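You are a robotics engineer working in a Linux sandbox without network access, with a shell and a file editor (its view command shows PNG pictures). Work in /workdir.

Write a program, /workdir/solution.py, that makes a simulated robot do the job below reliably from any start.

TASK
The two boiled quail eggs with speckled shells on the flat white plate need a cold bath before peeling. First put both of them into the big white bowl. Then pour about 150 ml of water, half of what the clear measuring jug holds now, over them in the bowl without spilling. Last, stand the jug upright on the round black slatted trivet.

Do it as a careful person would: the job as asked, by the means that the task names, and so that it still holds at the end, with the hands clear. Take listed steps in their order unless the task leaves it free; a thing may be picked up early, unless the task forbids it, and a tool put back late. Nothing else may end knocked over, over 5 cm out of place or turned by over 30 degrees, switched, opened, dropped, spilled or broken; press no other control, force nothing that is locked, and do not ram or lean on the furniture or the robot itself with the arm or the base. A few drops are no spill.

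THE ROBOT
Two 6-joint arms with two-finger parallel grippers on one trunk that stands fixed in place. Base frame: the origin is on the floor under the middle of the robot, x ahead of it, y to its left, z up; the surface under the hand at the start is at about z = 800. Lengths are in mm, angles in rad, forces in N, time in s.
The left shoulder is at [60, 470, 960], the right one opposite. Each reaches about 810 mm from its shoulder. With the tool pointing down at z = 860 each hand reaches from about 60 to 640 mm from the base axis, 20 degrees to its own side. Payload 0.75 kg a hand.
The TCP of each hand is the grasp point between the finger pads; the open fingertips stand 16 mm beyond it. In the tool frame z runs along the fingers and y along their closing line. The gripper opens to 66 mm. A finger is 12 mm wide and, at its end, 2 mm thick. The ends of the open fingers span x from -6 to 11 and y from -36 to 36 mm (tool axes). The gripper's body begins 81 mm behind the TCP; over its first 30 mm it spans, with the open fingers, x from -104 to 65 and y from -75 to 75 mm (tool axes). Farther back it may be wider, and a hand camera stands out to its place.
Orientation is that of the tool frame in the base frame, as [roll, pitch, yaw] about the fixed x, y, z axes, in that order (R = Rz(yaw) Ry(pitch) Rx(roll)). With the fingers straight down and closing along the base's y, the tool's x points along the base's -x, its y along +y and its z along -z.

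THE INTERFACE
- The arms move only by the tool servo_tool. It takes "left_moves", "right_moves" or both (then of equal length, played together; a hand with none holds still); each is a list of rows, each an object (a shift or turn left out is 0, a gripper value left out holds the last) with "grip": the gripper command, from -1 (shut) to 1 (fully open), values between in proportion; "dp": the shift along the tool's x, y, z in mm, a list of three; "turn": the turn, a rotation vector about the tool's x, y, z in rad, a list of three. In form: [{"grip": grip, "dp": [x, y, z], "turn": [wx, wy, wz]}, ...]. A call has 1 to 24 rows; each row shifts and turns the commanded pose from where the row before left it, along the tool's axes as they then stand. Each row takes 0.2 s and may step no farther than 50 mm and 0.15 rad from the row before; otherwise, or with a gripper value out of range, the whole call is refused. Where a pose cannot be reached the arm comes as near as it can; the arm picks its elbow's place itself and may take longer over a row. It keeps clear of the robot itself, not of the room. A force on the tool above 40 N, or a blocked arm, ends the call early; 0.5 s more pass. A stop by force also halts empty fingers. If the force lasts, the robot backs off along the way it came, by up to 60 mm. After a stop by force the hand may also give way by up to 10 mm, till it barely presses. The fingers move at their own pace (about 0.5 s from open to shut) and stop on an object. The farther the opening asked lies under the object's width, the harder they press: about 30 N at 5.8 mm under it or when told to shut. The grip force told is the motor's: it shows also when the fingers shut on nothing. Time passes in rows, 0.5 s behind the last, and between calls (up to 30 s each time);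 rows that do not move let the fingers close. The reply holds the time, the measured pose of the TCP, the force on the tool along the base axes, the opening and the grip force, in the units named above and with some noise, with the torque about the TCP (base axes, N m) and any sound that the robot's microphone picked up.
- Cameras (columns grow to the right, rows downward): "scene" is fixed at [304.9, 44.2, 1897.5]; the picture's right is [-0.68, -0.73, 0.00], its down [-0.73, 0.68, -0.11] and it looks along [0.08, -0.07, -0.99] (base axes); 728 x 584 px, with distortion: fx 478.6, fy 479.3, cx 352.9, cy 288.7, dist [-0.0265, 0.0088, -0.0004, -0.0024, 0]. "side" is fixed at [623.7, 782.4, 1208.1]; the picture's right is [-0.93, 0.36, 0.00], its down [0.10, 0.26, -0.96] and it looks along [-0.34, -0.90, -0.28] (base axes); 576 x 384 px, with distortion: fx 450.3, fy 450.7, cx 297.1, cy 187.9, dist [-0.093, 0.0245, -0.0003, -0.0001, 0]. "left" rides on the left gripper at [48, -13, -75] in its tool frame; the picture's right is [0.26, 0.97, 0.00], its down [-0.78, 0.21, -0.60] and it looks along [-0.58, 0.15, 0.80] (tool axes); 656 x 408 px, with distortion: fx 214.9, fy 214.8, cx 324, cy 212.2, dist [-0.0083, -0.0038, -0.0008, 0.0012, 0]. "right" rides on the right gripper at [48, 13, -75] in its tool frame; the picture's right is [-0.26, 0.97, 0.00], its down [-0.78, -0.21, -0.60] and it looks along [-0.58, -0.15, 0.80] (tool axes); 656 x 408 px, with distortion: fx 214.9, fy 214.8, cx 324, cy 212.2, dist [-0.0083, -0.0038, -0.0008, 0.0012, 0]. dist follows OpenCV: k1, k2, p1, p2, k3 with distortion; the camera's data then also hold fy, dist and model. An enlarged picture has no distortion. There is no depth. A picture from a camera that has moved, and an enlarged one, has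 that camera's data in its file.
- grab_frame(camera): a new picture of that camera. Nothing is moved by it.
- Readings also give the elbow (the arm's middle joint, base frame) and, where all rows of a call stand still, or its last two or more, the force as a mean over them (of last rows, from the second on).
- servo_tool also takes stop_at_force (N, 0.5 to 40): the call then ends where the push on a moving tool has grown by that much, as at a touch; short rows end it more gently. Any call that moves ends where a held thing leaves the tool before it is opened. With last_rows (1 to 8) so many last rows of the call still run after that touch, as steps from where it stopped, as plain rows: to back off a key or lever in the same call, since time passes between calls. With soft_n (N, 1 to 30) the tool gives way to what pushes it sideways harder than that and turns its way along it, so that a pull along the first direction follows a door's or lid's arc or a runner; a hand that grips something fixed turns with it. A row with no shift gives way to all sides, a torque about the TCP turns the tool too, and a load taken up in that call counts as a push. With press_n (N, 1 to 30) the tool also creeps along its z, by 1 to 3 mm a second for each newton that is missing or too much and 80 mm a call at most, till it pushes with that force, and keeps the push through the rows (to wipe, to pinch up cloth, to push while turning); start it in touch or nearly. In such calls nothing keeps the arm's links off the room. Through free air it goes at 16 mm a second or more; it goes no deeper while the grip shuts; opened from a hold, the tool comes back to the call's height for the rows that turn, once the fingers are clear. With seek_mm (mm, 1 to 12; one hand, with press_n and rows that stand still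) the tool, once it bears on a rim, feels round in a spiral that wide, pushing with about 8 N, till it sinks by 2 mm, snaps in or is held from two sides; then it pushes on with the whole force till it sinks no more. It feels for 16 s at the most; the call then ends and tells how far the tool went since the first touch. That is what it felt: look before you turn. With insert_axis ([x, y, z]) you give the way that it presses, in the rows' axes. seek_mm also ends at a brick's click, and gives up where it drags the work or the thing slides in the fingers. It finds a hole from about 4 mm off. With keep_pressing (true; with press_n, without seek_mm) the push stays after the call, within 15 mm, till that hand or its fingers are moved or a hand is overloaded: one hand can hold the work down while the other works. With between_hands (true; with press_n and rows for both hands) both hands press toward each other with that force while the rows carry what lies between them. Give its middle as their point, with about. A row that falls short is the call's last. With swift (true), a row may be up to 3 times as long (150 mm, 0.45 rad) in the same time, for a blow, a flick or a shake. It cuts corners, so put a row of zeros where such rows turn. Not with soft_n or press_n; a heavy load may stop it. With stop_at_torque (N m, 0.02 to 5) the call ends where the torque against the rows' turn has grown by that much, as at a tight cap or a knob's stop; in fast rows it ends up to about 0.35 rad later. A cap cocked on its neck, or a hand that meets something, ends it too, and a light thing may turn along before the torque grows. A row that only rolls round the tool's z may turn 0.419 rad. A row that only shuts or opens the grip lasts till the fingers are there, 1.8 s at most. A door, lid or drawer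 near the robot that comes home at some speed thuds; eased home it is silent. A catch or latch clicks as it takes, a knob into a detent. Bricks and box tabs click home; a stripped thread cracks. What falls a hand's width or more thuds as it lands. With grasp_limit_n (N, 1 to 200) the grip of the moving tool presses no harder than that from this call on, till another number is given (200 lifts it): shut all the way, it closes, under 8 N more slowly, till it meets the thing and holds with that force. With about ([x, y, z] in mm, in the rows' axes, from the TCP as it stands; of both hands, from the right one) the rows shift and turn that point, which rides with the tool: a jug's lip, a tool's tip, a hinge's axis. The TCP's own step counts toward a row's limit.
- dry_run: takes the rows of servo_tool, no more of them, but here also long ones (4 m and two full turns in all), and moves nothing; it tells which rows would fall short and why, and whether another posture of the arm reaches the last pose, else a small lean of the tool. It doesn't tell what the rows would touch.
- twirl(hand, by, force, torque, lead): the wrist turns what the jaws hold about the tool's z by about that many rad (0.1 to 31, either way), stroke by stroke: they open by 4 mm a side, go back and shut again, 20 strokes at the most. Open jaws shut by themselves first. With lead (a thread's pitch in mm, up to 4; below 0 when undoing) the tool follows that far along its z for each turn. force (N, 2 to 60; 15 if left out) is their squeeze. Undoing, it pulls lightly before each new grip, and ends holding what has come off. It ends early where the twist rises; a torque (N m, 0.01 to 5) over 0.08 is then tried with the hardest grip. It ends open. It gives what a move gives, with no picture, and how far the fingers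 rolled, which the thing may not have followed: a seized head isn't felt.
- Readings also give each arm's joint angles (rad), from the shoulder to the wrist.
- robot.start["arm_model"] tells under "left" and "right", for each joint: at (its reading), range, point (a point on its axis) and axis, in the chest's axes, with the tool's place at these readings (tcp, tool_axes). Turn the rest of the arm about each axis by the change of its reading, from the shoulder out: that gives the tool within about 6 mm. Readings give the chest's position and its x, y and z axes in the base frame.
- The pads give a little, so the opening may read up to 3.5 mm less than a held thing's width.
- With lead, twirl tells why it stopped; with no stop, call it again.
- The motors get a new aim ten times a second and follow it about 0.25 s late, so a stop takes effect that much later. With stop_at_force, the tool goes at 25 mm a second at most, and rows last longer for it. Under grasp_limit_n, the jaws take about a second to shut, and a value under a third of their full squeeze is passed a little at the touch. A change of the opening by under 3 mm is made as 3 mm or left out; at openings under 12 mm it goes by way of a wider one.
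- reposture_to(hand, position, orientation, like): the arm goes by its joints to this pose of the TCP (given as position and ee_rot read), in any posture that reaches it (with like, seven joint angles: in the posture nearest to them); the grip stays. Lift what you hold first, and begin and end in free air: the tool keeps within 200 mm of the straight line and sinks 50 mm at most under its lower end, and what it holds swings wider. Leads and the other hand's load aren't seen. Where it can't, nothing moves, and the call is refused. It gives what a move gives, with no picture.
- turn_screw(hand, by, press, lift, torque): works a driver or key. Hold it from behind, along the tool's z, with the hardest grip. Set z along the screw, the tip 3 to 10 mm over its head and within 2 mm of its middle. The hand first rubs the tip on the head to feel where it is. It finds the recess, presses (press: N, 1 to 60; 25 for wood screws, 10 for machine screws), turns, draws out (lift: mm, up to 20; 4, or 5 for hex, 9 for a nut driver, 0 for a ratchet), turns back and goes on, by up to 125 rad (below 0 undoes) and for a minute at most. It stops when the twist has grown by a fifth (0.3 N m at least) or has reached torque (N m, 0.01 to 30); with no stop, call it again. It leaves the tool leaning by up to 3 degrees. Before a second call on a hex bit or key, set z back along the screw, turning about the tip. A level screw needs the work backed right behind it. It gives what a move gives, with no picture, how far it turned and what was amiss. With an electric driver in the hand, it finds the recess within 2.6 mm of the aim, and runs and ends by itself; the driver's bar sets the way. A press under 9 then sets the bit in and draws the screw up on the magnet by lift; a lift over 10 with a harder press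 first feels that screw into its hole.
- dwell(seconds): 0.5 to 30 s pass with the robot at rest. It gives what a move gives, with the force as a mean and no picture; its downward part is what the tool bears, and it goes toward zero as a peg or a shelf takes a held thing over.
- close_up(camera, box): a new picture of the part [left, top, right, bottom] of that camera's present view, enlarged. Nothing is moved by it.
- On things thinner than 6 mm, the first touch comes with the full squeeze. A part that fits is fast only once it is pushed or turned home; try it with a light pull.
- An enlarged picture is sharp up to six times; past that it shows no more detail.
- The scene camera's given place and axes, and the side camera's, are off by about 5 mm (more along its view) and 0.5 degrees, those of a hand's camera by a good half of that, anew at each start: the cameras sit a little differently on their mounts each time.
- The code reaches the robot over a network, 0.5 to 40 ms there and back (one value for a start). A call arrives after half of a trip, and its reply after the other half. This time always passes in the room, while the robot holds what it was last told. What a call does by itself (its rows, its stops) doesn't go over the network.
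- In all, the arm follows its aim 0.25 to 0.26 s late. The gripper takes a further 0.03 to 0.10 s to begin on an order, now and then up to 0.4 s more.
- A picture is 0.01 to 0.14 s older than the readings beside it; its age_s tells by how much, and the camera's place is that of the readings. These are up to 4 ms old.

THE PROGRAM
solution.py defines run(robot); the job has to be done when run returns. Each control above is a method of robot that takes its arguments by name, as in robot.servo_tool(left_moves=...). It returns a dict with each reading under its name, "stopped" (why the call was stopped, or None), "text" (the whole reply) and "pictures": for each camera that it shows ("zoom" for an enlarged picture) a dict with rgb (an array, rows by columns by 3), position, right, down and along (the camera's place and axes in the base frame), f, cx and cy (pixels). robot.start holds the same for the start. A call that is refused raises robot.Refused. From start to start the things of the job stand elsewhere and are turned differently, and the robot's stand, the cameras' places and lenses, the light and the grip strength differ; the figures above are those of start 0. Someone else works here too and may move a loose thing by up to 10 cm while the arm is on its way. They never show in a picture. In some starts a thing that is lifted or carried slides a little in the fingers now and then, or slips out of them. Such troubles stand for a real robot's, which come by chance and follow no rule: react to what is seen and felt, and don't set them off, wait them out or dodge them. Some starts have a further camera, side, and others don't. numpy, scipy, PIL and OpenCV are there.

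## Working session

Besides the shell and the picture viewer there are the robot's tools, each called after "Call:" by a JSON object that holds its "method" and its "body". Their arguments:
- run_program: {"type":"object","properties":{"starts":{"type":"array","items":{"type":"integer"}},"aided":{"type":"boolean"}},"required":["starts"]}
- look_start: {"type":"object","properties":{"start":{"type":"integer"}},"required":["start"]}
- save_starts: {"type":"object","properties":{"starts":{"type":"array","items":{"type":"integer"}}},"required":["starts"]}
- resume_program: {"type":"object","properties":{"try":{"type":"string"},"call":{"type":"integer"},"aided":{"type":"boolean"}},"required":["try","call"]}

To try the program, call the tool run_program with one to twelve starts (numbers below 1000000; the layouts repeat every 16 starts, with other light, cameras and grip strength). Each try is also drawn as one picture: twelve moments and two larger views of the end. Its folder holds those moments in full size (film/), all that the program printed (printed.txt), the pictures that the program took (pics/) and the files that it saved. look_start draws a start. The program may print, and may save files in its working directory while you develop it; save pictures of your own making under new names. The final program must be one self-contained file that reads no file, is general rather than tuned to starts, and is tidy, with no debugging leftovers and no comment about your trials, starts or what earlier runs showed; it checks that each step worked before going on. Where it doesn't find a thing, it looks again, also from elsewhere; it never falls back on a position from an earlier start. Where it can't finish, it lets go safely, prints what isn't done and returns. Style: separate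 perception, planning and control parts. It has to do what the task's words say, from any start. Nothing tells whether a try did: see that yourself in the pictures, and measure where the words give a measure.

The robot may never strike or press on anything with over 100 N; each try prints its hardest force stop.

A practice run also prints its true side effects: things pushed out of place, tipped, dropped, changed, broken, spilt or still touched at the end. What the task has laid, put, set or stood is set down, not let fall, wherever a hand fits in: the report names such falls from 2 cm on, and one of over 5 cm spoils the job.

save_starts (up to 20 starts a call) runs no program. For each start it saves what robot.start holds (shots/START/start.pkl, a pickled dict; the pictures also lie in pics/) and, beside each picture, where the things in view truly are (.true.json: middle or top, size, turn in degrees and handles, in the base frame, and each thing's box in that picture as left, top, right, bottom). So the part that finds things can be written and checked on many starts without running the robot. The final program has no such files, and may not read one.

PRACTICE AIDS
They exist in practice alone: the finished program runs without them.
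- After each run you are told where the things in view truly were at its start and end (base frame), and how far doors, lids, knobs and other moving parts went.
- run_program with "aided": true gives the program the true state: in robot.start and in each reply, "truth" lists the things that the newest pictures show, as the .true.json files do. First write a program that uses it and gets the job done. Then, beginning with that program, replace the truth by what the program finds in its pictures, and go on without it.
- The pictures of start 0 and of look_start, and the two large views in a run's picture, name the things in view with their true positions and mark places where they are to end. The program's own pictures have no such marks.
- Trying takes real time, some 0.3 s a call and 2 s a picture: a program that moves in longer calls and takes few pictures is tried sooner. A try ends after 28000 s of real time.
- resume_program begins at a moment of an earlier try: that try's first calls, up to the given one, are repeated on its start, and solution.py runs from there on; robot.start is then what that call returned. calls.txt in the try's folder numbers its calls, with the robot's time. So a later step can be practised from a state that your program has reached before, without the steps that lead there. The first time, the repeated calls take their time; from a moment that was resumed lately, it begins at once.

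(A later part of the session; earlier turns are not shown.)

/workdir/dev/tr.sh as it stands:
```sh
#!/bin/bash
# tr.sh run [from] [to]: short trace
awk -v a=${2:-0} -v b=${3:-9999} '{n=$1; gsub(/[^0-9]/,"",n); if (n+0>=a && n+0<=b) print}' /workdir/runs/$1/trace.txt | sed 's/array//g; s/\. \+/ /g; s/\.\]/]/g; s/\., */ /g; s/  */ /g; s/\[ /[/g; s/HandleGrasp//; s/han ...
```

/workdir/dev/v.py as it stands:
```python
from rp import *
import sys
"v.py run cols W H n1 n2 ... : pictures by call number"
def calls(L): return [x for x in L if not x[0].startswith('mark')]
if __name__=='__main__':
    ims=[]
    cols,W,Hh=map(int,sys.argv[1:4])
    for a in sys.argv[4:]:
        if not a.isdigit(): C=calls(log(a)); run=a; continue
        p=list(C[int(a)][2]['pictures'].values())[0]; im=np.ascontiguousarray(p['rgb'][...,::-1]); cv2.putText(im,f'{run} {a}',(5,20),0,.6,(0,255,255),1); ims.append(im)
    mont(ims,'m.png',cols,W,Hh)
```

```bash
cd /workdir/dev; ./tr.sh 021_start3 | head -120; echo; ./tr.sh 021_start5 | tail -60 | head -45
```

```text
[8] SURVEY bowl [420 17 898] plate [432 258 818] trivet [674 -71 818] jug [386 -298 800] -135 eggs [([488 250]), ([393 221])] cups 3
[8] PICK left [393 221 819] 4.74 0
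[11] error left [-1.8 7.6 -0.5] [-4.1 -0.2 -0.2] at [393 230 951]
[11] egg shift [-0.7 1.4 0 ] -4
[13] reach [392 221 870] miss [-0.8 -0.9 0.2] [-0.5 -0 -0 ] lag [-3 -3 -0] w 44.0
[14] egg shift [-0.8 -0.8 0 ] -2
[15] reach [391 220 852] miss [-0.9 1.5 0.3] [-0.3 0 -0.1] lag [-3 -2 0] w 44.0
[17] reach [391 220 828] miss [0.3 -0.1 0.1] [-0.2 0 -0.1] lag [-3 -3 0] w 44.0
[19] closed 26.0
[20] reach [391 221 950] miss [0.8 -3.5 13.3] [-2.3 -1.7 -0.3] lag [1 -3 19] w 26.0
[22] error left [-3.6 10.3 0.4] [-3.5 -0.4 -0.2] at [433 3 1022]
[26] reach [433 1 850] miss [-0.5 -0.8 -0.8] [0.1 0.1 0.2] lag [-2 -2 5] w 26.0
[28] reach [433 1 832] miss [-0.9 0.5 -0.9] [0.4 0 0 ] lag [-2 -3 5] w 26.0
[30] reach [433 1 950] miss [-0.5 -4.1 30 ] [-3.4 -1.7 -0.3] lag [-0 -3 26] w 38.1
[31] reach [434 5 950] miss [-0.6 -2.3 4.3] [-1.3 -0.2 -0.2] lag [-0 -2 11] w 38.1
[37] SURVEY bowl [420 17 898] plate [432 258 818] trivet [674 -71 818] jug [386 -298 800] -135 eggs [([442 -9]), ([489 250])] cups 3
[37] PICK left [489 250 819] 5.88 0
[40] error left [8 -10.5 -5.2] [2.1 2.4 0.1] at [486 241 940]
[40] egg shift [-0.5 -3.2 0 ] -8
[42] reach [490 246 870] miss [-1.4 -2.2 -1 ] [-0.2 0.1 -0.2] lag [-2 -2 -2] w 44.0
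[43] egg shift [-0.7 -6.9 0 ] 13
[45] reach [489 240 852] miss [0.7 -0.7 3.1] [0 0 0.3] lag [-2 -4 1] w 44.0
[47] reach [489 240 828] miss [-0.2 1.3 -0.4] [-0.1 0 -0 ] lag [-2 -2 -1] w 44.0
[49] closed 25.7
[50] reach [488 239 950] miss [0.9 -2.1 16.4] [-2.1 -2.1 0.1] lag [1 -2 21] w 25.4
[52] error left [-3.7 4.3 -3.2] [-2.5 -0.3 0.1] at [388 57 1023]
[56] reach [407 34 850] miss [1 -2.8 3.9] [-0.7 -0.4 -0.1] lag [0 -5 9] w 25.4
[58] reach [407 34 832] miss [-1.3 0.3 -1.8] [0.2 0.2 -0 ] lag [-2 -3 5] w 25.4
[60] reach [407 34 950] miss [3.1 -7.6 25.9] [-3.3 -1 -0 ] lag [2 -6 26] w 38.4
[61] reach [404 41 950] miss [3.9 -8.7 19.3] [-2.4 -0.8 -0 ] lag [3 -7 23] w 38.4
[67] SURVEY bowl [420 17 898] plate [432 258 818] trivet [674 -71 818] jug [386 -298 800] -135 eggs [([442 -9]), ([421 24])] cups 3
[67] PLAN 1.70 ('right', side=1, pitch=0.87, skew=0.0, flip=False) pour -30 rest [674 -71 818] -10 h 873.0
[71] error right [-0.4 14.7 -2.2] [0 -1.7 -1.4] at [365 -131 1075]
[71] content 294
[72] reach [418 -196 1019] miss [1 -3.9 9.8] [0.8 -1 0.2] lag [1 -3 8] w 27.9
[74] reach [418 -196 929] miss [-0.2 2.2 -1.3] [-0.1 0.2 0.1] lag [1 -0 -5] w 27.9
[75] error right [-0.9 14.7 1.2] [-0.2 -2.1 -1.5] at [418 -198 934]
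[75] content 295
[78] reach [452 -229 889] miss [0.2 -1.6 -1.1] [-0 0.2 -0.5] lag [1 -5 -8] w 27.6
[80] closed 9.9
[81] reach [452 -229 924] miss [2.8 1.2 9.1] [0.5 -1.3 0.9] lag [2 1 19] w 11.5
[82] reach [452 -229 1024] miss [-2.2 -3.1 3.6] [-0.1 -0.5 -0 ] lag [0 -2 22] w 11.5
[85] water 0 | jug off [4 -2 -13] tilt true 8 bel 1.6 dyaw 2
[89] water 0 | jug off [-0 -6 -8] tilt true 54 bel 51.7 dyaw -3
[92] water 0 | jug off [-0 -7 -7] tilt true 55 bel 53.2 dyaw -2
[95] water 0 | jug off [-1 -7 -8] tilt true 56 bel 54.4 dyaw -3
[98] water 0 | jug off [-1 -7 -7] tilt true 57 bel 55.9 dyaw -3
[101] water 0 | jug off [0 -8 -7] tilt true 58 bel 57.1 dyaw -3
[104] water 0 | jug off [-0 -8 -6] tilt true 60 bel 58.8 dyaw -4
[107] water 0 | jug off [-1 -8 -7] tilt true 61 bel 59.9 dyaw -3
[110] water 0 | jug off [-0 -8 -7] tilt true 62 bel 61.2 dyaw -4
[113] water 52 | jug off [-0 -7 -7] tilt true 63 bel 62.8 dyaw -4
[115] water 55 | jug off [-0 -8 -7] tilt true 63 bel 62.8 dyaw -4
[118] water 59 | jug off [-0 -8 -7] tilt true 65 bel 64.3 dyaw -4
[121] water 64 | jug off [-1 -7 -7] tilt true 66 bel 65.5 dyaw -5
[124] water 79 | jug off [-1 -8 -7] tilt true 67 bel 66.8 dyaw -5
[127] water 138 | jug off [-1 -8 -7] tilt true 68 bel 68.1 dyaw -6
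[129] water 145 | jug off [-1 -8 -7] tilt true 68 bel 68.2 dyaw -6
[131] water 159 | jug off [4 -5 -4] tilt true 5 bel 2.7 dyaw 0
[133] follow_up False | jug off [4 -5 -4] tilt true 5 bel 2.7 dyaw 0
[137] follow_up False | jug off [2 -6 -8] tilt true 3 bel 0.4 dyaw 0
[139] reach [581 -56 952] miss [1.2 0.1 1.7] [0 -0.5 -0.4] lag [3 0 5] w 9.9
[139] before [-0.9 14.7 1.2] [-0.2 -2.1 -1.5]
[140] held [4.2 14.2 1.2] [-0.2 -2.1 -1.5] | jug off [-3 -6 -9] tilt true 3 bel 0.5 dyaw -0
[143] reach [581 -56 937] miss [0.4 0.3 7 ] [0.6 -0.6 -0.1] lag [2 3 22] w 9.9
[148] let go at [676 -69 837] lag [2 3 22] | jug off [-4 -5 -8] tilt true 2 bel 0.8 dyaw 0
[151] reach [573 -101 964] miss [-1.7 -0.1 1.2] [0.1 -0.3 0.3] lag [-1 -1 20] w 27.9
[152] reach [573 -101 1014] miss [-0.5 -0.1 3.9] [0.3 -1 0 ] lag [-2 -1 23] w 27.9
[163] error left [-3.1 1.5 -5.2] [-1.9 -1.7 -0.3] at [416 359 1094]
[167] water 159 
[167] SURVEY bowl [420 17 898] plate [432 258 818] trivet [880 340 818] jug [670 -58 800] -9 eggs [] cups 3
[167] PLAN NONE
[167] PRINT AGAIN the jug cannot be reached or brought to its place.
[177] error left [-2.9 1.5 -5.2] [-2 -1.7 -0.3] at [414 360 1093]
[181] water 159 
[181] SURVEY bowl [420 17 898] plate [432 258 818] trivet [737 248 818] jug [670 -60 800] -10 eggs [] cups 3
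[181] PLAN NONE
[181] PRINT AGAIN the jug cannot be reached or brought to its place.
[191] error left [-2.7 1.8 -5.6] [-2.1 -1.4 -0.3] at [414 357 1092]
[195] water 160 
[195] SURVEY bowl [420 17 898] plate [432 258 818] trivet [874 342 818] jug [670 -58 800] -9 eggs [] cups 3
[195] PLAN NONE
[195] PRINT AGAIN the jug cannot be reached or brought to its place.
[205] error left [-3.8 1.4 -5.2] [-1.9 -1.7 -0.1] at [415 355 1092]
[209] water 160 
[209] SURVEY bowl [420 17 898] plate [432 258 818] trivet [880 343 818] jug [670 -58 800] -9 eggs [] cups 3
[209] PLAN NONE
[209] PRINT AGAIN the jug cannot be reached or brought to its place.
[219] error left [-2.9 2.2 -5.7] [-2 -1.6 -0.3] at [415 359 1092]
[224] water 159 
[224] SURVEY bowl [420 17 898] plate [432 258 818] trivet [737 249 818] jug [670 -60 800] -10 eggs [] cups 3
[224] PLAN NONE
[224] PRINT AGAIN the jug cannot be reached or brought to its place.
[234] error left [-3.2 2.2 -5.2] [-2 -1.7 -0.2] at [416 357 1091]
[238] water 160 
[238] SURVEY bowl [420 17 898] plate [432 258 818] trivet [883 342 818] jug [670 -60 800] -10 eggs [] cups 3
[238] PLAN NONE
[238] PRINT AGAIN the jug cannot be reached or brought to its place.
[246] water 159 
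[246] SURVEY bowl [420 17 898] plate [432 258 818] trivet [863 762 818] jug [670 -60 800] -10 eggs [] cups 3
[246] PLAN NONE
[246] PRINT AGAIN the jug cannot be reached or brought to its place.
[256] error left [-3.7 0.4 -4.7] [-1.8 -1.8 -0.3] at [416 356 1093]
[260] water 160 
[260] SURVEY bowl [420 17 898] plate [432 258 818] trivet [738 248 818] jug [670 -60 800] -10 eggs [] cups 3
[260] PLAN NONE
[260] PRINT AGAIN the jug cannot be reached or brought to its place.
[270] error left [-3.8 0.7 -4.9] [-1.8 -1.7 -0.3] at [415 357 1093]
[274] water 160 
[274] SURVEY bowl [420 17 898] plate [432 258 818] trivet [737 248 818] jug [670 -58 800] -9 eggs [] cups 3
[274] PLAN NONE
[274] PRINT AGAIN the jug cannot be reached or brought to its place.
[284] error left [-3.6 1.4 -5.3] [-1.9 -1.9 -0.3] at [415 359 1092]
[288] water 159 
[288] SURVEY bowl [420 17 898] plate [432 258 818] trivet [880 342 818] jug [670 -60 800] -10 eggs [] cups 3
[288] PLAN NONE
[288] PRINT AGAIN the jug cannot be reached or brought to its place.
[298] error left [-4.1 0.8 -5.1] [-1.9 -1.9 -0.3] at [415 358 1093]
[302] water 159 
[302] SURVEY bowl [420 17 898] plate [432 258 818] trivet [883 340 818] jug [670 -58 800] -9 eggs [] cups 3

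[42] egg shift [0.3 -3.5 0 ] -2
[44] reach [431 360 870] miss [-1 -0.9 -0 ] [-0.1 0.2 0.2] lag [-2 -2 -6] w 43.5
[45] egg shift [-0.5 -1.7 0 ] 1
[46] reach [430 359 852] miss [-1.7 0.6 -0.3] [-0.2 0.2 0.1] lag [-3 -1 -6] w 43.5
[48] reach [430 359 828] miss [-0.9 2.6 -0.7] [0.2 0 -0.2] lag [-4 2 -7] w 43.5
[50] closed 25.5
[51] reach [431 356 950] miss [3.4 -2.2 5.3] [-0.5 -1.9 0 ] lag [3 -2 12] w 25.5
[54] error left [5 2.9 -3.4] [-0.8 0 0.5] at [385 137 1028]
[58] reach [375 136 850] miss [-0.4 1.7 -1.5] [0.1 0.2 -0.2] lag [-3 -0 -7] w 24.0
[60] reach [375 136 832] miss [-0 1.2 -0.2] [0 -0.1 -0.1] lag [-3 1 -7] w 24.0
[62] reach [375 136 950] miss [0.6 -2.2 8.7] [-1.9 -1.3 0 ] lag [0 -2 15] w 37.8
[68] SURVEY bowl [373 115 898] plate [384 358 818] trivet [662 108 818] jug [358 -158 800] 167 eggs [([373 128]), ([357 92])] cups 3
[68] PLAN 6.72 ('right', side=-1, pitch=0.87, skew=0.0, flip=False) pour None rest [358 -158 800] 15 h 935.0
[71] error right [-3.6 6 -9 ] [-2.6 -1.8 -0.3] at [420 -291 1069]
[71] content 294
[72] reach [439 -228 1019] miss [-0.2 3.6 0.1] [0.8 0.3 0.1] lag [-0 3 0] w 27.9
[74] reach [439 -228 929] miss [0.3 -0.9 -0.3] [-0.3 0.4 -0 ] lag [-1 1 -2] w 27.9
[75] error right [-5.5 8.4 -9 ] [-2 -2 -0.2] at [436 -224 929]
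[75] content 291
[78] reach [450 -182 889] miss [-1 0.5 1.1] [0.4 0.2 0 ] lag [1 5 2] w 27.9
[80] closed 9.9
[81] reach [450 -182 924] miss [3.3 2.8 12.5] [2.1 -1.5 -0.6] lag [3 2 22] w 9.6
[82] reach [450 -182 1024] miss [-5.5 -1.2 5.7] [0.6 -0.3 -0.4] lag [-2 1 26] w 9.6
[84] follow_up False | jug off [0 -2 3] tilt true 1 bel 0.7 dyaw -0
[88] follow_up False | jug off [8 -4 0] tilt true 4 bel 1.1 dyaw 1
[90] reach [266 -181 934] miss [-2 -0.5 -2.5] [0.1 0.1 0.1] lag [-1 0 2] w 10.2
[90] before [-5.5 8.4 -9 ] [-2 -2 -0.2]
[91] held [7.7 6.3 -9 ] [-2 -2 -0.2] | jug off [-6 -1 -1] tilt true 4 bel 0.1 dyaw 1
[93] reach [266 -181 919] miss [1.1 -0.8 0.5] [-0 -0 -0] lag [-2 0 2] w 10.2
[104] let go at [355 -156 797] lag [-2 0 2] | jug off [-4 -2 5] tilt true 3 bel 1.4 dyaw 0
[107] reach [249 -135 924] miss [-0.4 0.9 -0.5] [0.2 0.2 0.2] lag [-2 3 4] w 27.6
[108] reach [249 -135 974] miss [1.5 -1.6 14 ] [2.5 -1.1 -0 ] lag [-1 2 15] w 27.6
[114] SURVEY bowl [373 115 898] plate [384 358 818] trivet [662 108 818] jug [355 -156 800] 15 eggs [([373 128]), ([357 92])] cups 3
[114] PLAN 2.69 ('left', side=-1, pitch=0.96, skew=-0.12, flip=False) pour -15 rest [662 108 818] 20 h 935.0
[117] error left [7.6 3.7 -0 ] [-1.8 3 0.7] at [250 -55 1074]
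[117] content 291
[118] reach [256 -128 1015] miss [0.8 -5.4 3.5] [-1.3 0.4 -0.1] lag [1 -4 3] w 27.9
[120] reach [256 -128 925] miss [-1.8 1.4 -1.3] [0.4 0.2 0.1] lag [-2 0 -3] w 27.9
[121] error left [5.9 3.7 2.4] [-2.3 2.7 0.9] at [256 -130 928]
[121] content 288
[125] reach [263 -179 889] miss [-0.3 1.8 -5.7] [0.3 0.2 0.2] lag [-3 -3 -5] w 27.9
[127] closed 9.6
[128] reach [263 -179 924] miss [0.5 -6 29.8] [-4.1 -1 0 ] lag [0 -5 26] w 9.6
[129] STOP stopped in row 8 (left hand): the force on the tool passed its limit at 40 N (the readings are from after the stop); the commanded pose is now the measured one
[129] PRINT AGAIN the left arm: stopped in row 8 (left hand): the force on the tool passed its limit at 40 N (the readings are from after the stop); the commanded pose is now the measured on
```

```bash
cd /workdir/dev; cat cm.py sh.py; for r in 021_start1 021_start4 021_start7; do echo == $r; ./tr.sh $r | grep -n -A6 "held" | head -24; done
```

```text
from v import *
import sys
"cm.py run hand first last: command vs reading"
run,h,a,b=sys.argv[1],sys.argv[2],int(sys.argv[3]),int(sys.argv[4])
C=calls(log(run)); cmd=reading(C[0][2],h)
for i,(n,kw,r) in enumerate(C):
    for row in kw.get(h+'_moves',[]): cmd=cmd@S.pose(row.get('dp',(0,0,0)),S.rotation(row.get('turn',(0,0,0))))
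    if h+'_position' in r:
        if r.get('stopped') or 'out of reach' in r.get('text',''): cmd=reading(r,h)
        if a<=i<=b: print(i,n[:5],len(kw.get(h+'_moves',[])),'read',np.array(r[h+'_position']),'cmd-read',e6(S.difference(cmd,reading(r,h))),'F',r[h+'_force'],'w',r[h+'_grip_width'],'q',np.array(r[h+'_joint angles'])[[0,1,3,5]].round(3))
from v import *
import sys,glob,os
runs=[os.path.basename(r) for p in sys.argv[1:] for r in sorted(glob.glob('../runs/'+p))]
rows=[]
for run in runs:
    C=calls(log(run))
    for h in ('left','right'):
        cmd=reading(C[0][2],h)
        for i,(n,kw,r) in enumerate(C):
            for row in kw.get(h+'_moves',[]): cmd=cmd@S.pose(row.get('dp',(0,0,0)),S.rotation(row.get('turn',(0,0,0))))
            if h+'_moves' not in kw: continue
            rd=reading(r,h)
            if r.get('stopped') or 'out of reach' in r.get('text',''): cmd=rd; continue
            dq=S.joints_for(h,cmd)-S.joints_for(h,rd); q=S.joints_for(h,rd)
            ax=S.direction(q[0]+np.pi/2); arm=(rd[:3,3]-S.SHOULDERS[h])/1000
            tau=(np.cross(arm,r[h+'_force'])+r[h+'_wrist_torque'])@ax
            sh=S.SHOULDERS[h]; out=S.direction(q[0]); el=(S.elbow_for(h,q)-sh)@out; wr=(S.wrist_of(rd)-sh)@out; tc=(rd[:3,3]-sh)@out
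            M=9.81e-3*(.79*.74*el+.74*(el+.63*(wr-el))+.115*(wr+.23*(tc-wr))+.65*(wr+.55*(tc-wr)))
            rows.append((run[4:],h[0],i,dq[1],tau+M,M,S.span(rd[:3,3],S.SHOULDERS[h]),r[h+'_grip_width'],q[1],dq[2]))
im=np.full((600,1000,3),255,np.uint8)
for x in np.arange(-.08,.05,.02): cv2.line(im,(int(600+x*7000),0),(int(600+x*7000),600),(200,200,200)); cv2.putText(im,f'{x:.2f}',(int(600+x*7000),590),0,.5,(0,0,0))
for y in range(0,19,2): cv2.line(im,(0,560-y*30),(1000,560-y*30),(200,200,200)); cv2.putText(im,str(y),(0,560-y*30),0,.5,(0,0,0))
for r in rows: cv2.circle(im,(int(600+r[3]*7000),int(560-r[4]*30)),3,(0,0,255) if 5<r[7]<17 else (255,0,0),-1)
cv2.imwrite('m.png',im)
for r in sorted(rows,key=lambda r:-r[4])[:24]: print(r[:3],np.round(r[3:],3))
== 021_start1
45:[88] held [2.3 1.8 -2.6] [-1 -2.3 -0.1] | jug off [6 1 -2] tilt true 3 bel 0.5 dyaw 1
46-[90] reach [359 -23 919] miss [-0.8 0.2 2 ] [0.2 0.1 0.1] lag [-1 5 9] w 10.8
47-[99] let go at [363 -114 800] lag [-1 5 9] | jug off [3 0 1] tilt true 1 bel 0.4 dyaw -1
48-[102] reach [309 -21 925] miss [-0.9 -0.7 2.1] [0.7 0.2 0.1] lag [-3 2 20] w 27.9
49-[103] reach [309 -21 975] miss [1.7 1.5 4.3] [0.7 0.1 0.3] lag [-2 3 23] w 27.9
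50-[109] SURVEY bowl [362 160 898] plate [371 400 818] trivet [605 130 818] jug [361 -113 800] -90 eggs [([371 181]), ([352 145])] cups 2
51-[109] PLAN 1.06 ('left', side=1, pitch=0.96, skew=0.0, flip=True) pour -90 rest [605 130 818] -70 h 935.0
--
82:[177] held [0.6 17.3 -10.4] [0.2 2.7 2.9] | jug off [-1 -4 -6] tilt true 7 bel 0.1 dyaw 1
83-[180] reach [571 218 937] miss [0.7 0.9 2.5] [0.1 -0.2 0.2] lag [3 -3 4] w 8.7
84-[188] let go at [610 128 826] lag [3 -3 4] | jug off [-0 -3 -3] tilt true 6 bel 1.4 dyaw 1
85-[191] reach [525 200 949] miss [-0.1 0.3 -0.5] [-0.2 -0 -0 ] lag [-1 -1 14] w 27.9
86-[192] reach [525 200 999] miss [1.6 -1.2 4.7] [-0.8 -0.4 0.1] lag [1 -2 18] w 27.9
87-[197] water 149 
88-[197] SURVEY bowl [362 160 898] plate [371 400 818] trivet [609 129 818] jug [600 125 818] -81 eggs [] cups 2
== 021_start4
63:[137] held [6.2 -6.5 -0.5] [-1.4 -0.5 4.9] | jug off [1 3 -7] tilt true 2 bel 0.3 dyaw -3
64-[138] reach [571 -226 937] miss [-0.5 1.7 1.2] [0.1 0.4 0.3] lag [0 -0 -1] w 9.5
65-[146] let go at [624 -145 825] lag [0 -0 -1] | jug off [-1 4 -6] tilt true 2 bel 1.0 dyaw -0
66-[149] reach [532 -202 953] miss [-3.1 0.6 2.2] [0.2 -0.4 0 ] lag [-0 2 20] w 28.5
67-[150] reach [532 -202 1003] miss [-0.7 -3.1 1.2] [0.4 0 0.1] lag [-1 -0 21] w 28.5
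68-[156] water 150 
69-[156] SURVEY bowl [369 -46 898] plate [379 194 818] trivet [618 -148 818] jug [624 -145 818] 59 eggs [] cups 2
== 021_start7
66:[148] held [-1.4 1.3 2.2] [0.9 -2.6 2.6] | jug off [-4 3 -14] tilt true 2 bel 0.2 dyaw -4
67-[149] reach [515 -141 937] miss [1 1.5 1.5] [-0.1 -0.2 0.1] lag [1 2 1] w 9.5
68-[155] let go at [607 -103 833] lag [1 2 1] | jug off [-5 3 -13] tilt true 2 bel 1.2 dyaw -4
69-[158] reach [533 -183 960] miss [0.3 -0.2 -0.8] [-0.3 -0.1 0.2] lag [1 -1 4] w 28.6
70-[159] reach [533 -183 1010] miss [-1.8 1.6 15.8] [0.2 -1.6 0.1] lag [-1 0 17] w 28.6
71-[164] water 152 
72-[164] SURVEY bowl [374 -38 898] plate [386 204 818] trivet [603 -110 818] jug [609 -101 818] 15 eggs [] cups 1
```

```bash
cd /workdir/dev; python cm.py 021_start3 right 136 152; echo; python cm.py 021_start7 right 145 158; echo; python cm.py 021_start4 right 134 148; echo;  python cm.py 021_start1 left 174 191; echo; python cm.py 021_start5 right 88 107
```

```text
138 servo 1 read [579.  -70.9 956.2] cmd-read [2.6 0.3 3.1] [ 0.3 -1.5  0.6] F [-14.6, -7.5, -2.0] w 9.6 q [0.47 0.78 0.94 0.98]
139 servo 1 read [580.3 -70.9 949.3] cmd-read [3.5 0.5 5. ] [ 0.3 -1.9  0.3] F [-21.0, -11.0, -3.3] w 9.9 q [0.47 0.8  0.94 0.98]
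141 servo 2 read [578.3 -72.5 929.7] cmd-read [ 1.3  2.7 11. ] [ 0.3 -2.1  0.3] F [12.2, 4.5, -0.2] w 9.9 q [0.47 0.8  1.   0.93]
142 servo 1 read [576.  -70.4 927.4] cmd-read [ 2.1  2.3 18.4] [ 0.5 -2.6  0.5] F [-4.4, -2.6, -5.7] w 9.9 q [0.47 0.8  1.   0.92]
143 servo 1 read [575.9 -70.6 929. ] cmd-read [ 2.4  2.6 23.7] [ 1.1 -3.1  0.4] F [-9.8, -3.9, -7.3] w 9.9 q [0.47 0.8  1.   0.93]
144 servo 1 read [577.7 -69.5 929.4] cmd-read [ 1.   1.7 22.9] [ 0.9 -2.9  0.6] F [19.5, 8.6, -2.8] w 9.9 q [0.47 0.8  1.   0.92]
145 servo 2 read [577.3 -69.7 927. ] cmd-read [ 1.4  1.9 21.3] [ 0.9 -2.8  0.7] F [19.6, 8.2, -2.7] w 9.9 q [0.47 0.8  1.01 0.91]
146 servo 2 read [577.3 -69.7 925.9] cmd-read [ 1.4  1.9 18.4] [ 0.8 -2.6  0.5] F [16.2, 6.9, -2.2] w 9.9 q [0.47 0.8  1.02 0.9 ]
147 servo 2 read [577.3 -69.4 924.5] cmd-read [ 1.4  1.6 15.8] [ 0.6 -2.5  0.5] F [14.1, 6.7, -1.5] w 9.9 q [0.47 0.8  1.02 0.9 ]
148 servo 2 read [577.5 -68.8 923.5] cmd-read [ 1.2  1.  12.8] [ 0.6 -2.2  0.6] F [12.1, 4.6, -0.6] w 9.9 q [0.48 0.8  1.03 0.89]
149 servo 1 read [577.2 -68.3 923.8] cmd-read [ 1.5  0.5 12.5] [ 0.4 -1.5  0.1] F [6.6, 2.1, -2.0] w 27.9 q [0.48 0.8  1.03 0.89]
150 servo 3 read [572.7 -90.9 927.2] cmd-read [ 0.2 -1.1 22.2] [ 0.5 -1.8 -0.2] F [22.6, 11.2, -5.1] w 27.9 q [0.43 0.77 1.06 0.97]
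151 servo 5 read [ 570.3 -115.6  961.9] cmd-read [-1.6 -0.9 20.2] [ 0.4 -1.7  0.2] F [22.8, 10.8, -3.5] w 27.9 q [0.39 0.69 1.09 1.03]
152 servo 3 read [ 569.1 -115.6 1009.2] cmd-read [-1.8 -1.  23.8] [ 0.8 -2.6  0.1] F [0.6, 1.9, -7.6] w 27.9 q [0.39 0.67 0.98 1.14]

146 servo 3 read [ 514.9 -161.5  988.9] cmd-read [ 0.6  1.4 -0.5] [ 0.2 -0.9  0.2] F [5.4, 1.1, 4.0] w 9.5 q [0.32 0.64 1.09 1.44]
147 servo 4 read [ 516.9 -160.2  950.6] cmd-read [ 0.1  1.3 -0. ] [ 0.3 -0.8  0.1] F [6.2, 1.3, 3.3] w 9.5 q [0.32 0.67 1.16 1.37]
149 servo 3 read [ 515.1 -143.6  933.6] cmd-read [1.2 2.8 1.6] [ 0.2 -1.   0.3] F [-2.2, -2.0, 1.4] w 9.5 q [0.35 0.71 1.16 1.32]
150 servo 3 read [ 515.2 -142.6  927.9] cmd-read [1.8 3.  2.5] [ 0.3 -1.6  0.4] F [-12.7, -6.8, -0.1] w 9.5 q [0.35 0.72 1.16 1.32]
151 servo 2 read [ 515.7 -142.1  924.5] cmd-read [1.3 2.5 1.9] [ 0.3 -1.6  0.4] F [-12.7, -6.4, -0.1] w 9.5 q [0.35 0.72 1.16 1.32]
152 servo 2 read [ 516.9 -141.2  922. ] cmd-read [0.1 1.6 0.4] [ 0.2 -1.2  0.5] F [-3.1, -2.7, 1.0] w 9.5 q [0.35 0.73 1.16 1.31]
153 servo 2 read [ 517.9 -140.7  919.6] cmd-read [-0.9  1.1 -1.2] [-0.1 -0.8  0.3] F [2.4, -0.6, 3.1] w 9.5 q [0.35 0.73 1.16 1.3 ]
154 servo 2 read [ 518.4 -140.2  919.1] cmd-read [-1.4  0.6 -4.7] [-0.3 -0.5  0.3] F [2.6, -0.1, 5.2] w 9.5 q [0.35 0.73 1.16 1.3 ]
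155 servo 2 read [ 518.7 -139.2  918.5] cmd-read [-1.7 -0.4 -8.1] [-0.6 -0.2  0.3] F [4.5, 0.2, 7.0] w 9.5 q [0.35 0.74 1.16 1.29]
156 servo 1 read [ 519.3 -139.4  915.8] cmd-read [-2.3 -0.2 -5.4] [-0.7  0.2  0.3] F [-2.5, -1.2, 3.2] w 28.6 q [0.35 0.74 1.17 1.28]
157 servo 5 read [ 526.1 -160.8  938.1] cmd-read [ 0.7 -1.1  4.8] [-0.2 -0.7 -0.2] F [-17.3, -4.7, -3.7] w 28.6 q [0.3  0.74 1.09 1.41]
158 servo 4 read [ 534.1 -184.2  958.8] cmd-read [ 0.9 -1.   4.2] [-0.4 -0.6 -0. ] F [-19.6, -3.6, -4.6] w 28.6 q [0.26 0.74 1.01 1.51]

135 servo 4 read [ 570.9 -221.5  998. ] cmd-read [ 1.6 -3.8 -0.9] [-0.4 -1.  -0.6] F [1.9, 3.3, 5.0] w 9.5 q [0.7  0.53 1.24 1.16]
136 servo 4 read [ 571.8 -224.9  956.2] cmd-read [ 0.4 -1.3 -2.9] [-0.3 -0.8 -0.5] F [3.0, 3.0, 4.7] w 9.5 q [0.7  0.57 1.32 1.1 ]
138 servo 3 read [ 565.7 -221.3  936.5] cmd-read [ 0.2 -0.1 -1. ] [-0.1 -0.5 -0.2] F [3.7, 2.3, 4.0] w 9.5 q [0.71 0.59 1.36 1.08]
139 servo 3 read [ 564.  -220.7  928.6] cmd-read [1.5 0.6 1.9] [ 0.2 -0.9  0.1] F [-10.0, -9.7, -2.9] w 9.5 q [0.72 0.6  1.36 1.08]
140 servo 2 read [ 564.  -220.3  925.8] cmd-read [1.5 0.2 0.7] [ 0.2 -1.1 -0. ] F [-3.5, -3.2, 1.9] w 9.5 q [0.72 0.61 1.36 1.08]
141 servo 2 read [ 564.5 -219.6  924.2] cmd-read [ 1.  -0.5 -1.7] [-0.1 -0.9  0.1] F [3.6, 4.0, 4.1] w 9.5 q [0.72 0.61 1.36 1.07]
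142 servo 2 read [ 564.1 -219.9  920.5] cmd-read [ 1.4 -0.2 -2. ] [-0.1 -0.9  0.2] F [2.9, 3.4, 4.2] w 9.5 q [0.72 0.61 1.37 1.07]
143 servo 2 read [ 564.6 -219.3  916.7] cmd-read [ 0.9 -0.8 -2.2] [-0.2 -0.8  0.2] F [2.4, 2.3, 5.0] w 9.5 q [0.72 0.62 1.37 1.06]
144 servo 2 read [ 565.6 -218.4  915.5] cmd-read [-0.1 -1.7 -5. ] [-0.5 -0.4  0.2] F [3.2, 3.3, 5.8] w 9.5 q [0.72 0.62 1.37 1.06]
145 servo 2 read [ 566.1 -219.2  914.4] cmd-read [-0.6 -0.9 -7.9] [-0.5  0.1  0.3] F [3.1, 3.3, 7.1] w 9.5 q [0.72 0.62 1.38 1.05]
146 servo 2 read [ 567.  -219.7  913.6] cmd-read [ -1.5  -0.4 -11.1] [-0.5  0.4  0.2] F [2.5, 1.7, 8.8] w 9.5 q [0.72 0.62 1.38 1.04]
147 servo 1 read [ 566.1 -219.9  908.6] cmd-read [-0.6 -0.2 -6.1] [-0.6  0.3  0.3] F [3.2, 2.4, 6.3] w 28.5 q [0.72 0.63 1.39 1.03]
148 servo 5 read [ 542.9 -209.9  915.4] cmd-read [ 2.9  2.  21.4] [ 1.1 -1.9 -0. ] F [-1.8, -3.0, -9.8] w 28.5 q [0.76 0.61 1.38 1.13]

175 servo 4 read [ 570.2  206.  1004.4] cmd-read [ 1.  -0.8 -0.7] [-0.6 -0.6  0.2] F [0.9, -2.5, 2.9] w 9.0 q [0.72 0.41 1.5  0.86]
176 servo 4 read [570.  207.4 963.9] cmd-read [ 0.6 -2.7 -1. ] [-0.6 -0.5  0. ] F [-2.2, 2.9, -0.9] w 8.7 q [0.72 0.47 1.55 0.83]
178 servo 3 read [569.3 203.  946. ] cmd-read [ 1.9 -4.2  0.8] [-1.  -0.8 -0.4] F [-5.5, 4.6, 1.8] w 8.7 q [0.73 0.5  1.55 0.83]
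179 servo 1 read [569.8 200.3 945.1] cmd-read [ 2.4 -3.1  2.9] [-0.9 -1.  -0.1] F [-0.2, -0.9, 0.4] w 8.7 q [0.73 0.51 1.55 0.81]
180 servo 1 read [569.8 200.2 945. ] cmd-read [ 2.9 -2.4  5. ] [-0.8 -1.1  0. ] F [-3.8, 1.9, -1.0] w 8.7 q [0.73 0.51 1.55 0.81]
181 servo 3 read [571.  199.8 944.7] cmd-read [ 2.3 -1.3  1.3] [-0.5 -0.7  0.1] F [-4.3, 3.1, 1.6] w 8.7 q [0.73 0.51 1.55 0.81]
182 servo 2 read [572.  200.  942.9] cmd-read [ 1.3 -1.5 -0.9] [-0.4 -0.4 -0.1] F [0.7, -2.4, 2.6] w 8.7 q [0.73 0.52 1.55 0.81]
183 servo 2 read [572.1 199.9 939.3] cmd-read [ 1.2 -1.4 -1.3] [-0.4 -0.4 -0.3] F [1.5, -2.8, 3.7] w 8.7 q [0.73 0.52 1.56 0.81]
184 servo 2 read [572.1 200.  935.2] cmd-read [ 1.2 -1.5 -1.2] [-0.4 -0.4 -0.1] F [1.7, -3.0, 2.7] w 8.7 q [0.73 0.53 1.56 0.81]
185 servo 2 read [572.2 199.7 931.1] cmd-read [ 1.1 -1.2 -1.1] [-0.4 -0.4  0. ] F [0.7, -3.0, 3.3] w 8.7 q [0.73 0.54 1.56 0.81]
186 servo 2 read [571.8 200.  926.2] cmd-read [ 1.5 -1.5 -0.2] [-0.4 -0.4 -0.1] F [0.1, -3.2, 2.9] w 8.7 q [0.73 0.55 1.57 0.8 ]
187 servo 2 read [572.6 199.6 925.1] cmd-read [ 0.7 -1.1 -3.1] [-0.2 -0.1 -0.3] F [-1.1, -2.3, 3.2] w 8.7 q [0.73 0.55 1.57 0.8 ]
188 servo 2 read [573.1 199.6 924.1] cmd-read [ 0.2 -1.1 -6.1] [ 0.   0.1 -0.4] F [-2.8, 0.8, 6.3] w 8.7 q [0.73 0.55 1.57 0.8 ]
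189 servo 1 read [573.1 199.4 923.9] cmd-read [ 0.2 -0.9 -5.9] [ 0.2  0.2 -0.4] F [1.7, -0.4, 5.2] w 27.9 q [0.73 0.55 1.57 0.8 ]
190 servo 4 read [549.6 192.9 930.4] cmd-read [-0.7 -2.  17. ] [-0.9 -1.2 -0.3] F [9.0, -6.5, -7.0] w 27.9 q [0.78 0.52 1.58 0.88]
191 servo 4 read [524.9 182.  959.4] cmd-read [-0.6 -1.3 14.3] [-0.9 -1.1 -0.3] F [11.1, -10.9, -4.3] w 27.9 q [0.84 0.46 1.6  0.96]

89 servo 5 read [ 268.8 -189.3 1005.6] cmd-read [1.2 0.6 2.2] [ 0.6 -0.9 -0.8] F [0.3, 1.7, 1.4] w 10.2 q [1.2  0.35 1.49 1.93]
90 servo 6 read [ 273.5 -189.1  945.8] cmd-read [-1.3  0.   1. ] [ 0.8 -0.8 -0.8] F [-0.2, 3.3, 1.7] w 10.2 q [1.19 0.44 1.57 1.8 ]
92 servo 3 read [ 261.4 -188.7  928.8] cmd-read [-3.9  1.3  1.1] [ 0.8 -0.8 -0.3] F [0.6, 2.1, 2.1] w 10.2 q [1.22 0.45 1.61 1.77]
93 servo 1 read [ 257.3 -186.8  927.8] cmd-read [-2.2  0.3  1.7] [ 0.8 -0.8 -0.5] F [0.8, 3.0, 2.1] w 10.2 q [1.23 0.45 1.61 1.76]
94 servo 3 read [ 257.  -187.8  922.5] cmd-read [-1.1  0.7  1.4] [ 0.8 -0.8 -0.7] F [0.5, 1.7, 1.8] w 10.2 q [1.23 0.46 1.62 1.75]
95 servo 2 read [ 257.3 -187.3  918.4] cmd-read [-1.4  0.2  1.5] [ 0.8 -0.8 -0.8] F [0.7, 1.4, 1.7] w 10.2 q [1.23 0.46 1.62 1.74]
96 servo 2 read [ 256.9 -187.6  914.6] cmd-read [-1.   0.5  1.3] [ 0.9 -0.9 -0.6] F [0.5, 1.0, 0.6] w 10.2 q [1.23 0.47 1.63 1.73]
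97 servo 2 read [ 256.5 -187.6  910.1] cmd-read [-0.6  0.5  1.8] [ 0.8 -0.8 -0.7] F [1.2, 1.6, 1.6] w 10.2 q [1.23 0.47 1.64 1.72]
98 servo 2 read [ 256.8 -187.7  905.9] cmd-read [-0.9  0.6  2. ] [ 0.8 -0.8 -0.8] F [1.2, 3.2, 1.7] w 10.2 q [1.23 0.48 1.64 1.71]
99 servo 2 read [ 256.7 -187.6  902.7] cmd-read [-0.8  0.5  1.2] [ 0.6 -0.6 -0.5] F [-0.4, 2.2, 3.0] w 10.2 q [1.23 0.49 1.64 1.7 ]
100 servo 2 read [ 256.9 -187.9  899.5] cmd-read [-1.   0.8  0.4] [ 0.6 -0.4 -0.4] F [-0.4, 2.0, 4.1] w 9.9 q [1.23 0.49 1.65 1.69]
101 servo 2 read [ 256.5 -187.1  896.1] cmd-read [-0.6  0.  -0.2] [ 0.3 -0.3 -0.2] F [-0.3, 3.5, 5.9] w 9.6 q [1.23 0.5  1.65 1.68]
102 servo 2 read [ 255.5 -186.5  894.5] cmd-read [ 0.4 -0.6 -2.6] [ 0.3  0.  -0.3] F [-2.3, 5.3, 10.0] w 9.6 q [1.23 0.5  1.65 1.68]
103 servo 2 read [ 255.1 -186.2  893.7] cmd-read [ 0.8 -0.9 -5.8] [ 0.2  0.2 -0.2] F [-3.3, 3.7, 16.5] w 9.6 q [1.24 0.5  1.65 1.68]
104 servo 2 read [ 253.9 -186.2  892.9] cmd-read [ 2.  -0.9 -9. ] [ 0.1  0.5 -0.2] F [-5.6, 5.3, 20.7] w 9.6 q [1.24 0.5  1.66 1.67]
105 servo 1 read [ 257.5 -187.5  883.8] cmd-read [-1.6  0.4  0.1] [0.2 0.4 0.1] F [-0.5, 1.1, 5.3] w 27.6 q [1.23 0.52 1.66 1.66]
106 servo 4 read [ 251.2 -167.4  910.5] cmd-read [-2.   3.2  4. ] [0.2 0.6 0.2] F [-5.1, -16.7, 1.0] w 27.6 q [1.25 0.53 1.54 1.78]
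107 servo 4 read [ 241.3 -141.7  933.6] cmd-read [-2.   3.4  3.9] [0.4 0.6 0.4] F [-3.7, -17.5, 0.1] w 27.6 q [1.27 0.57 1.38 1.91]
```

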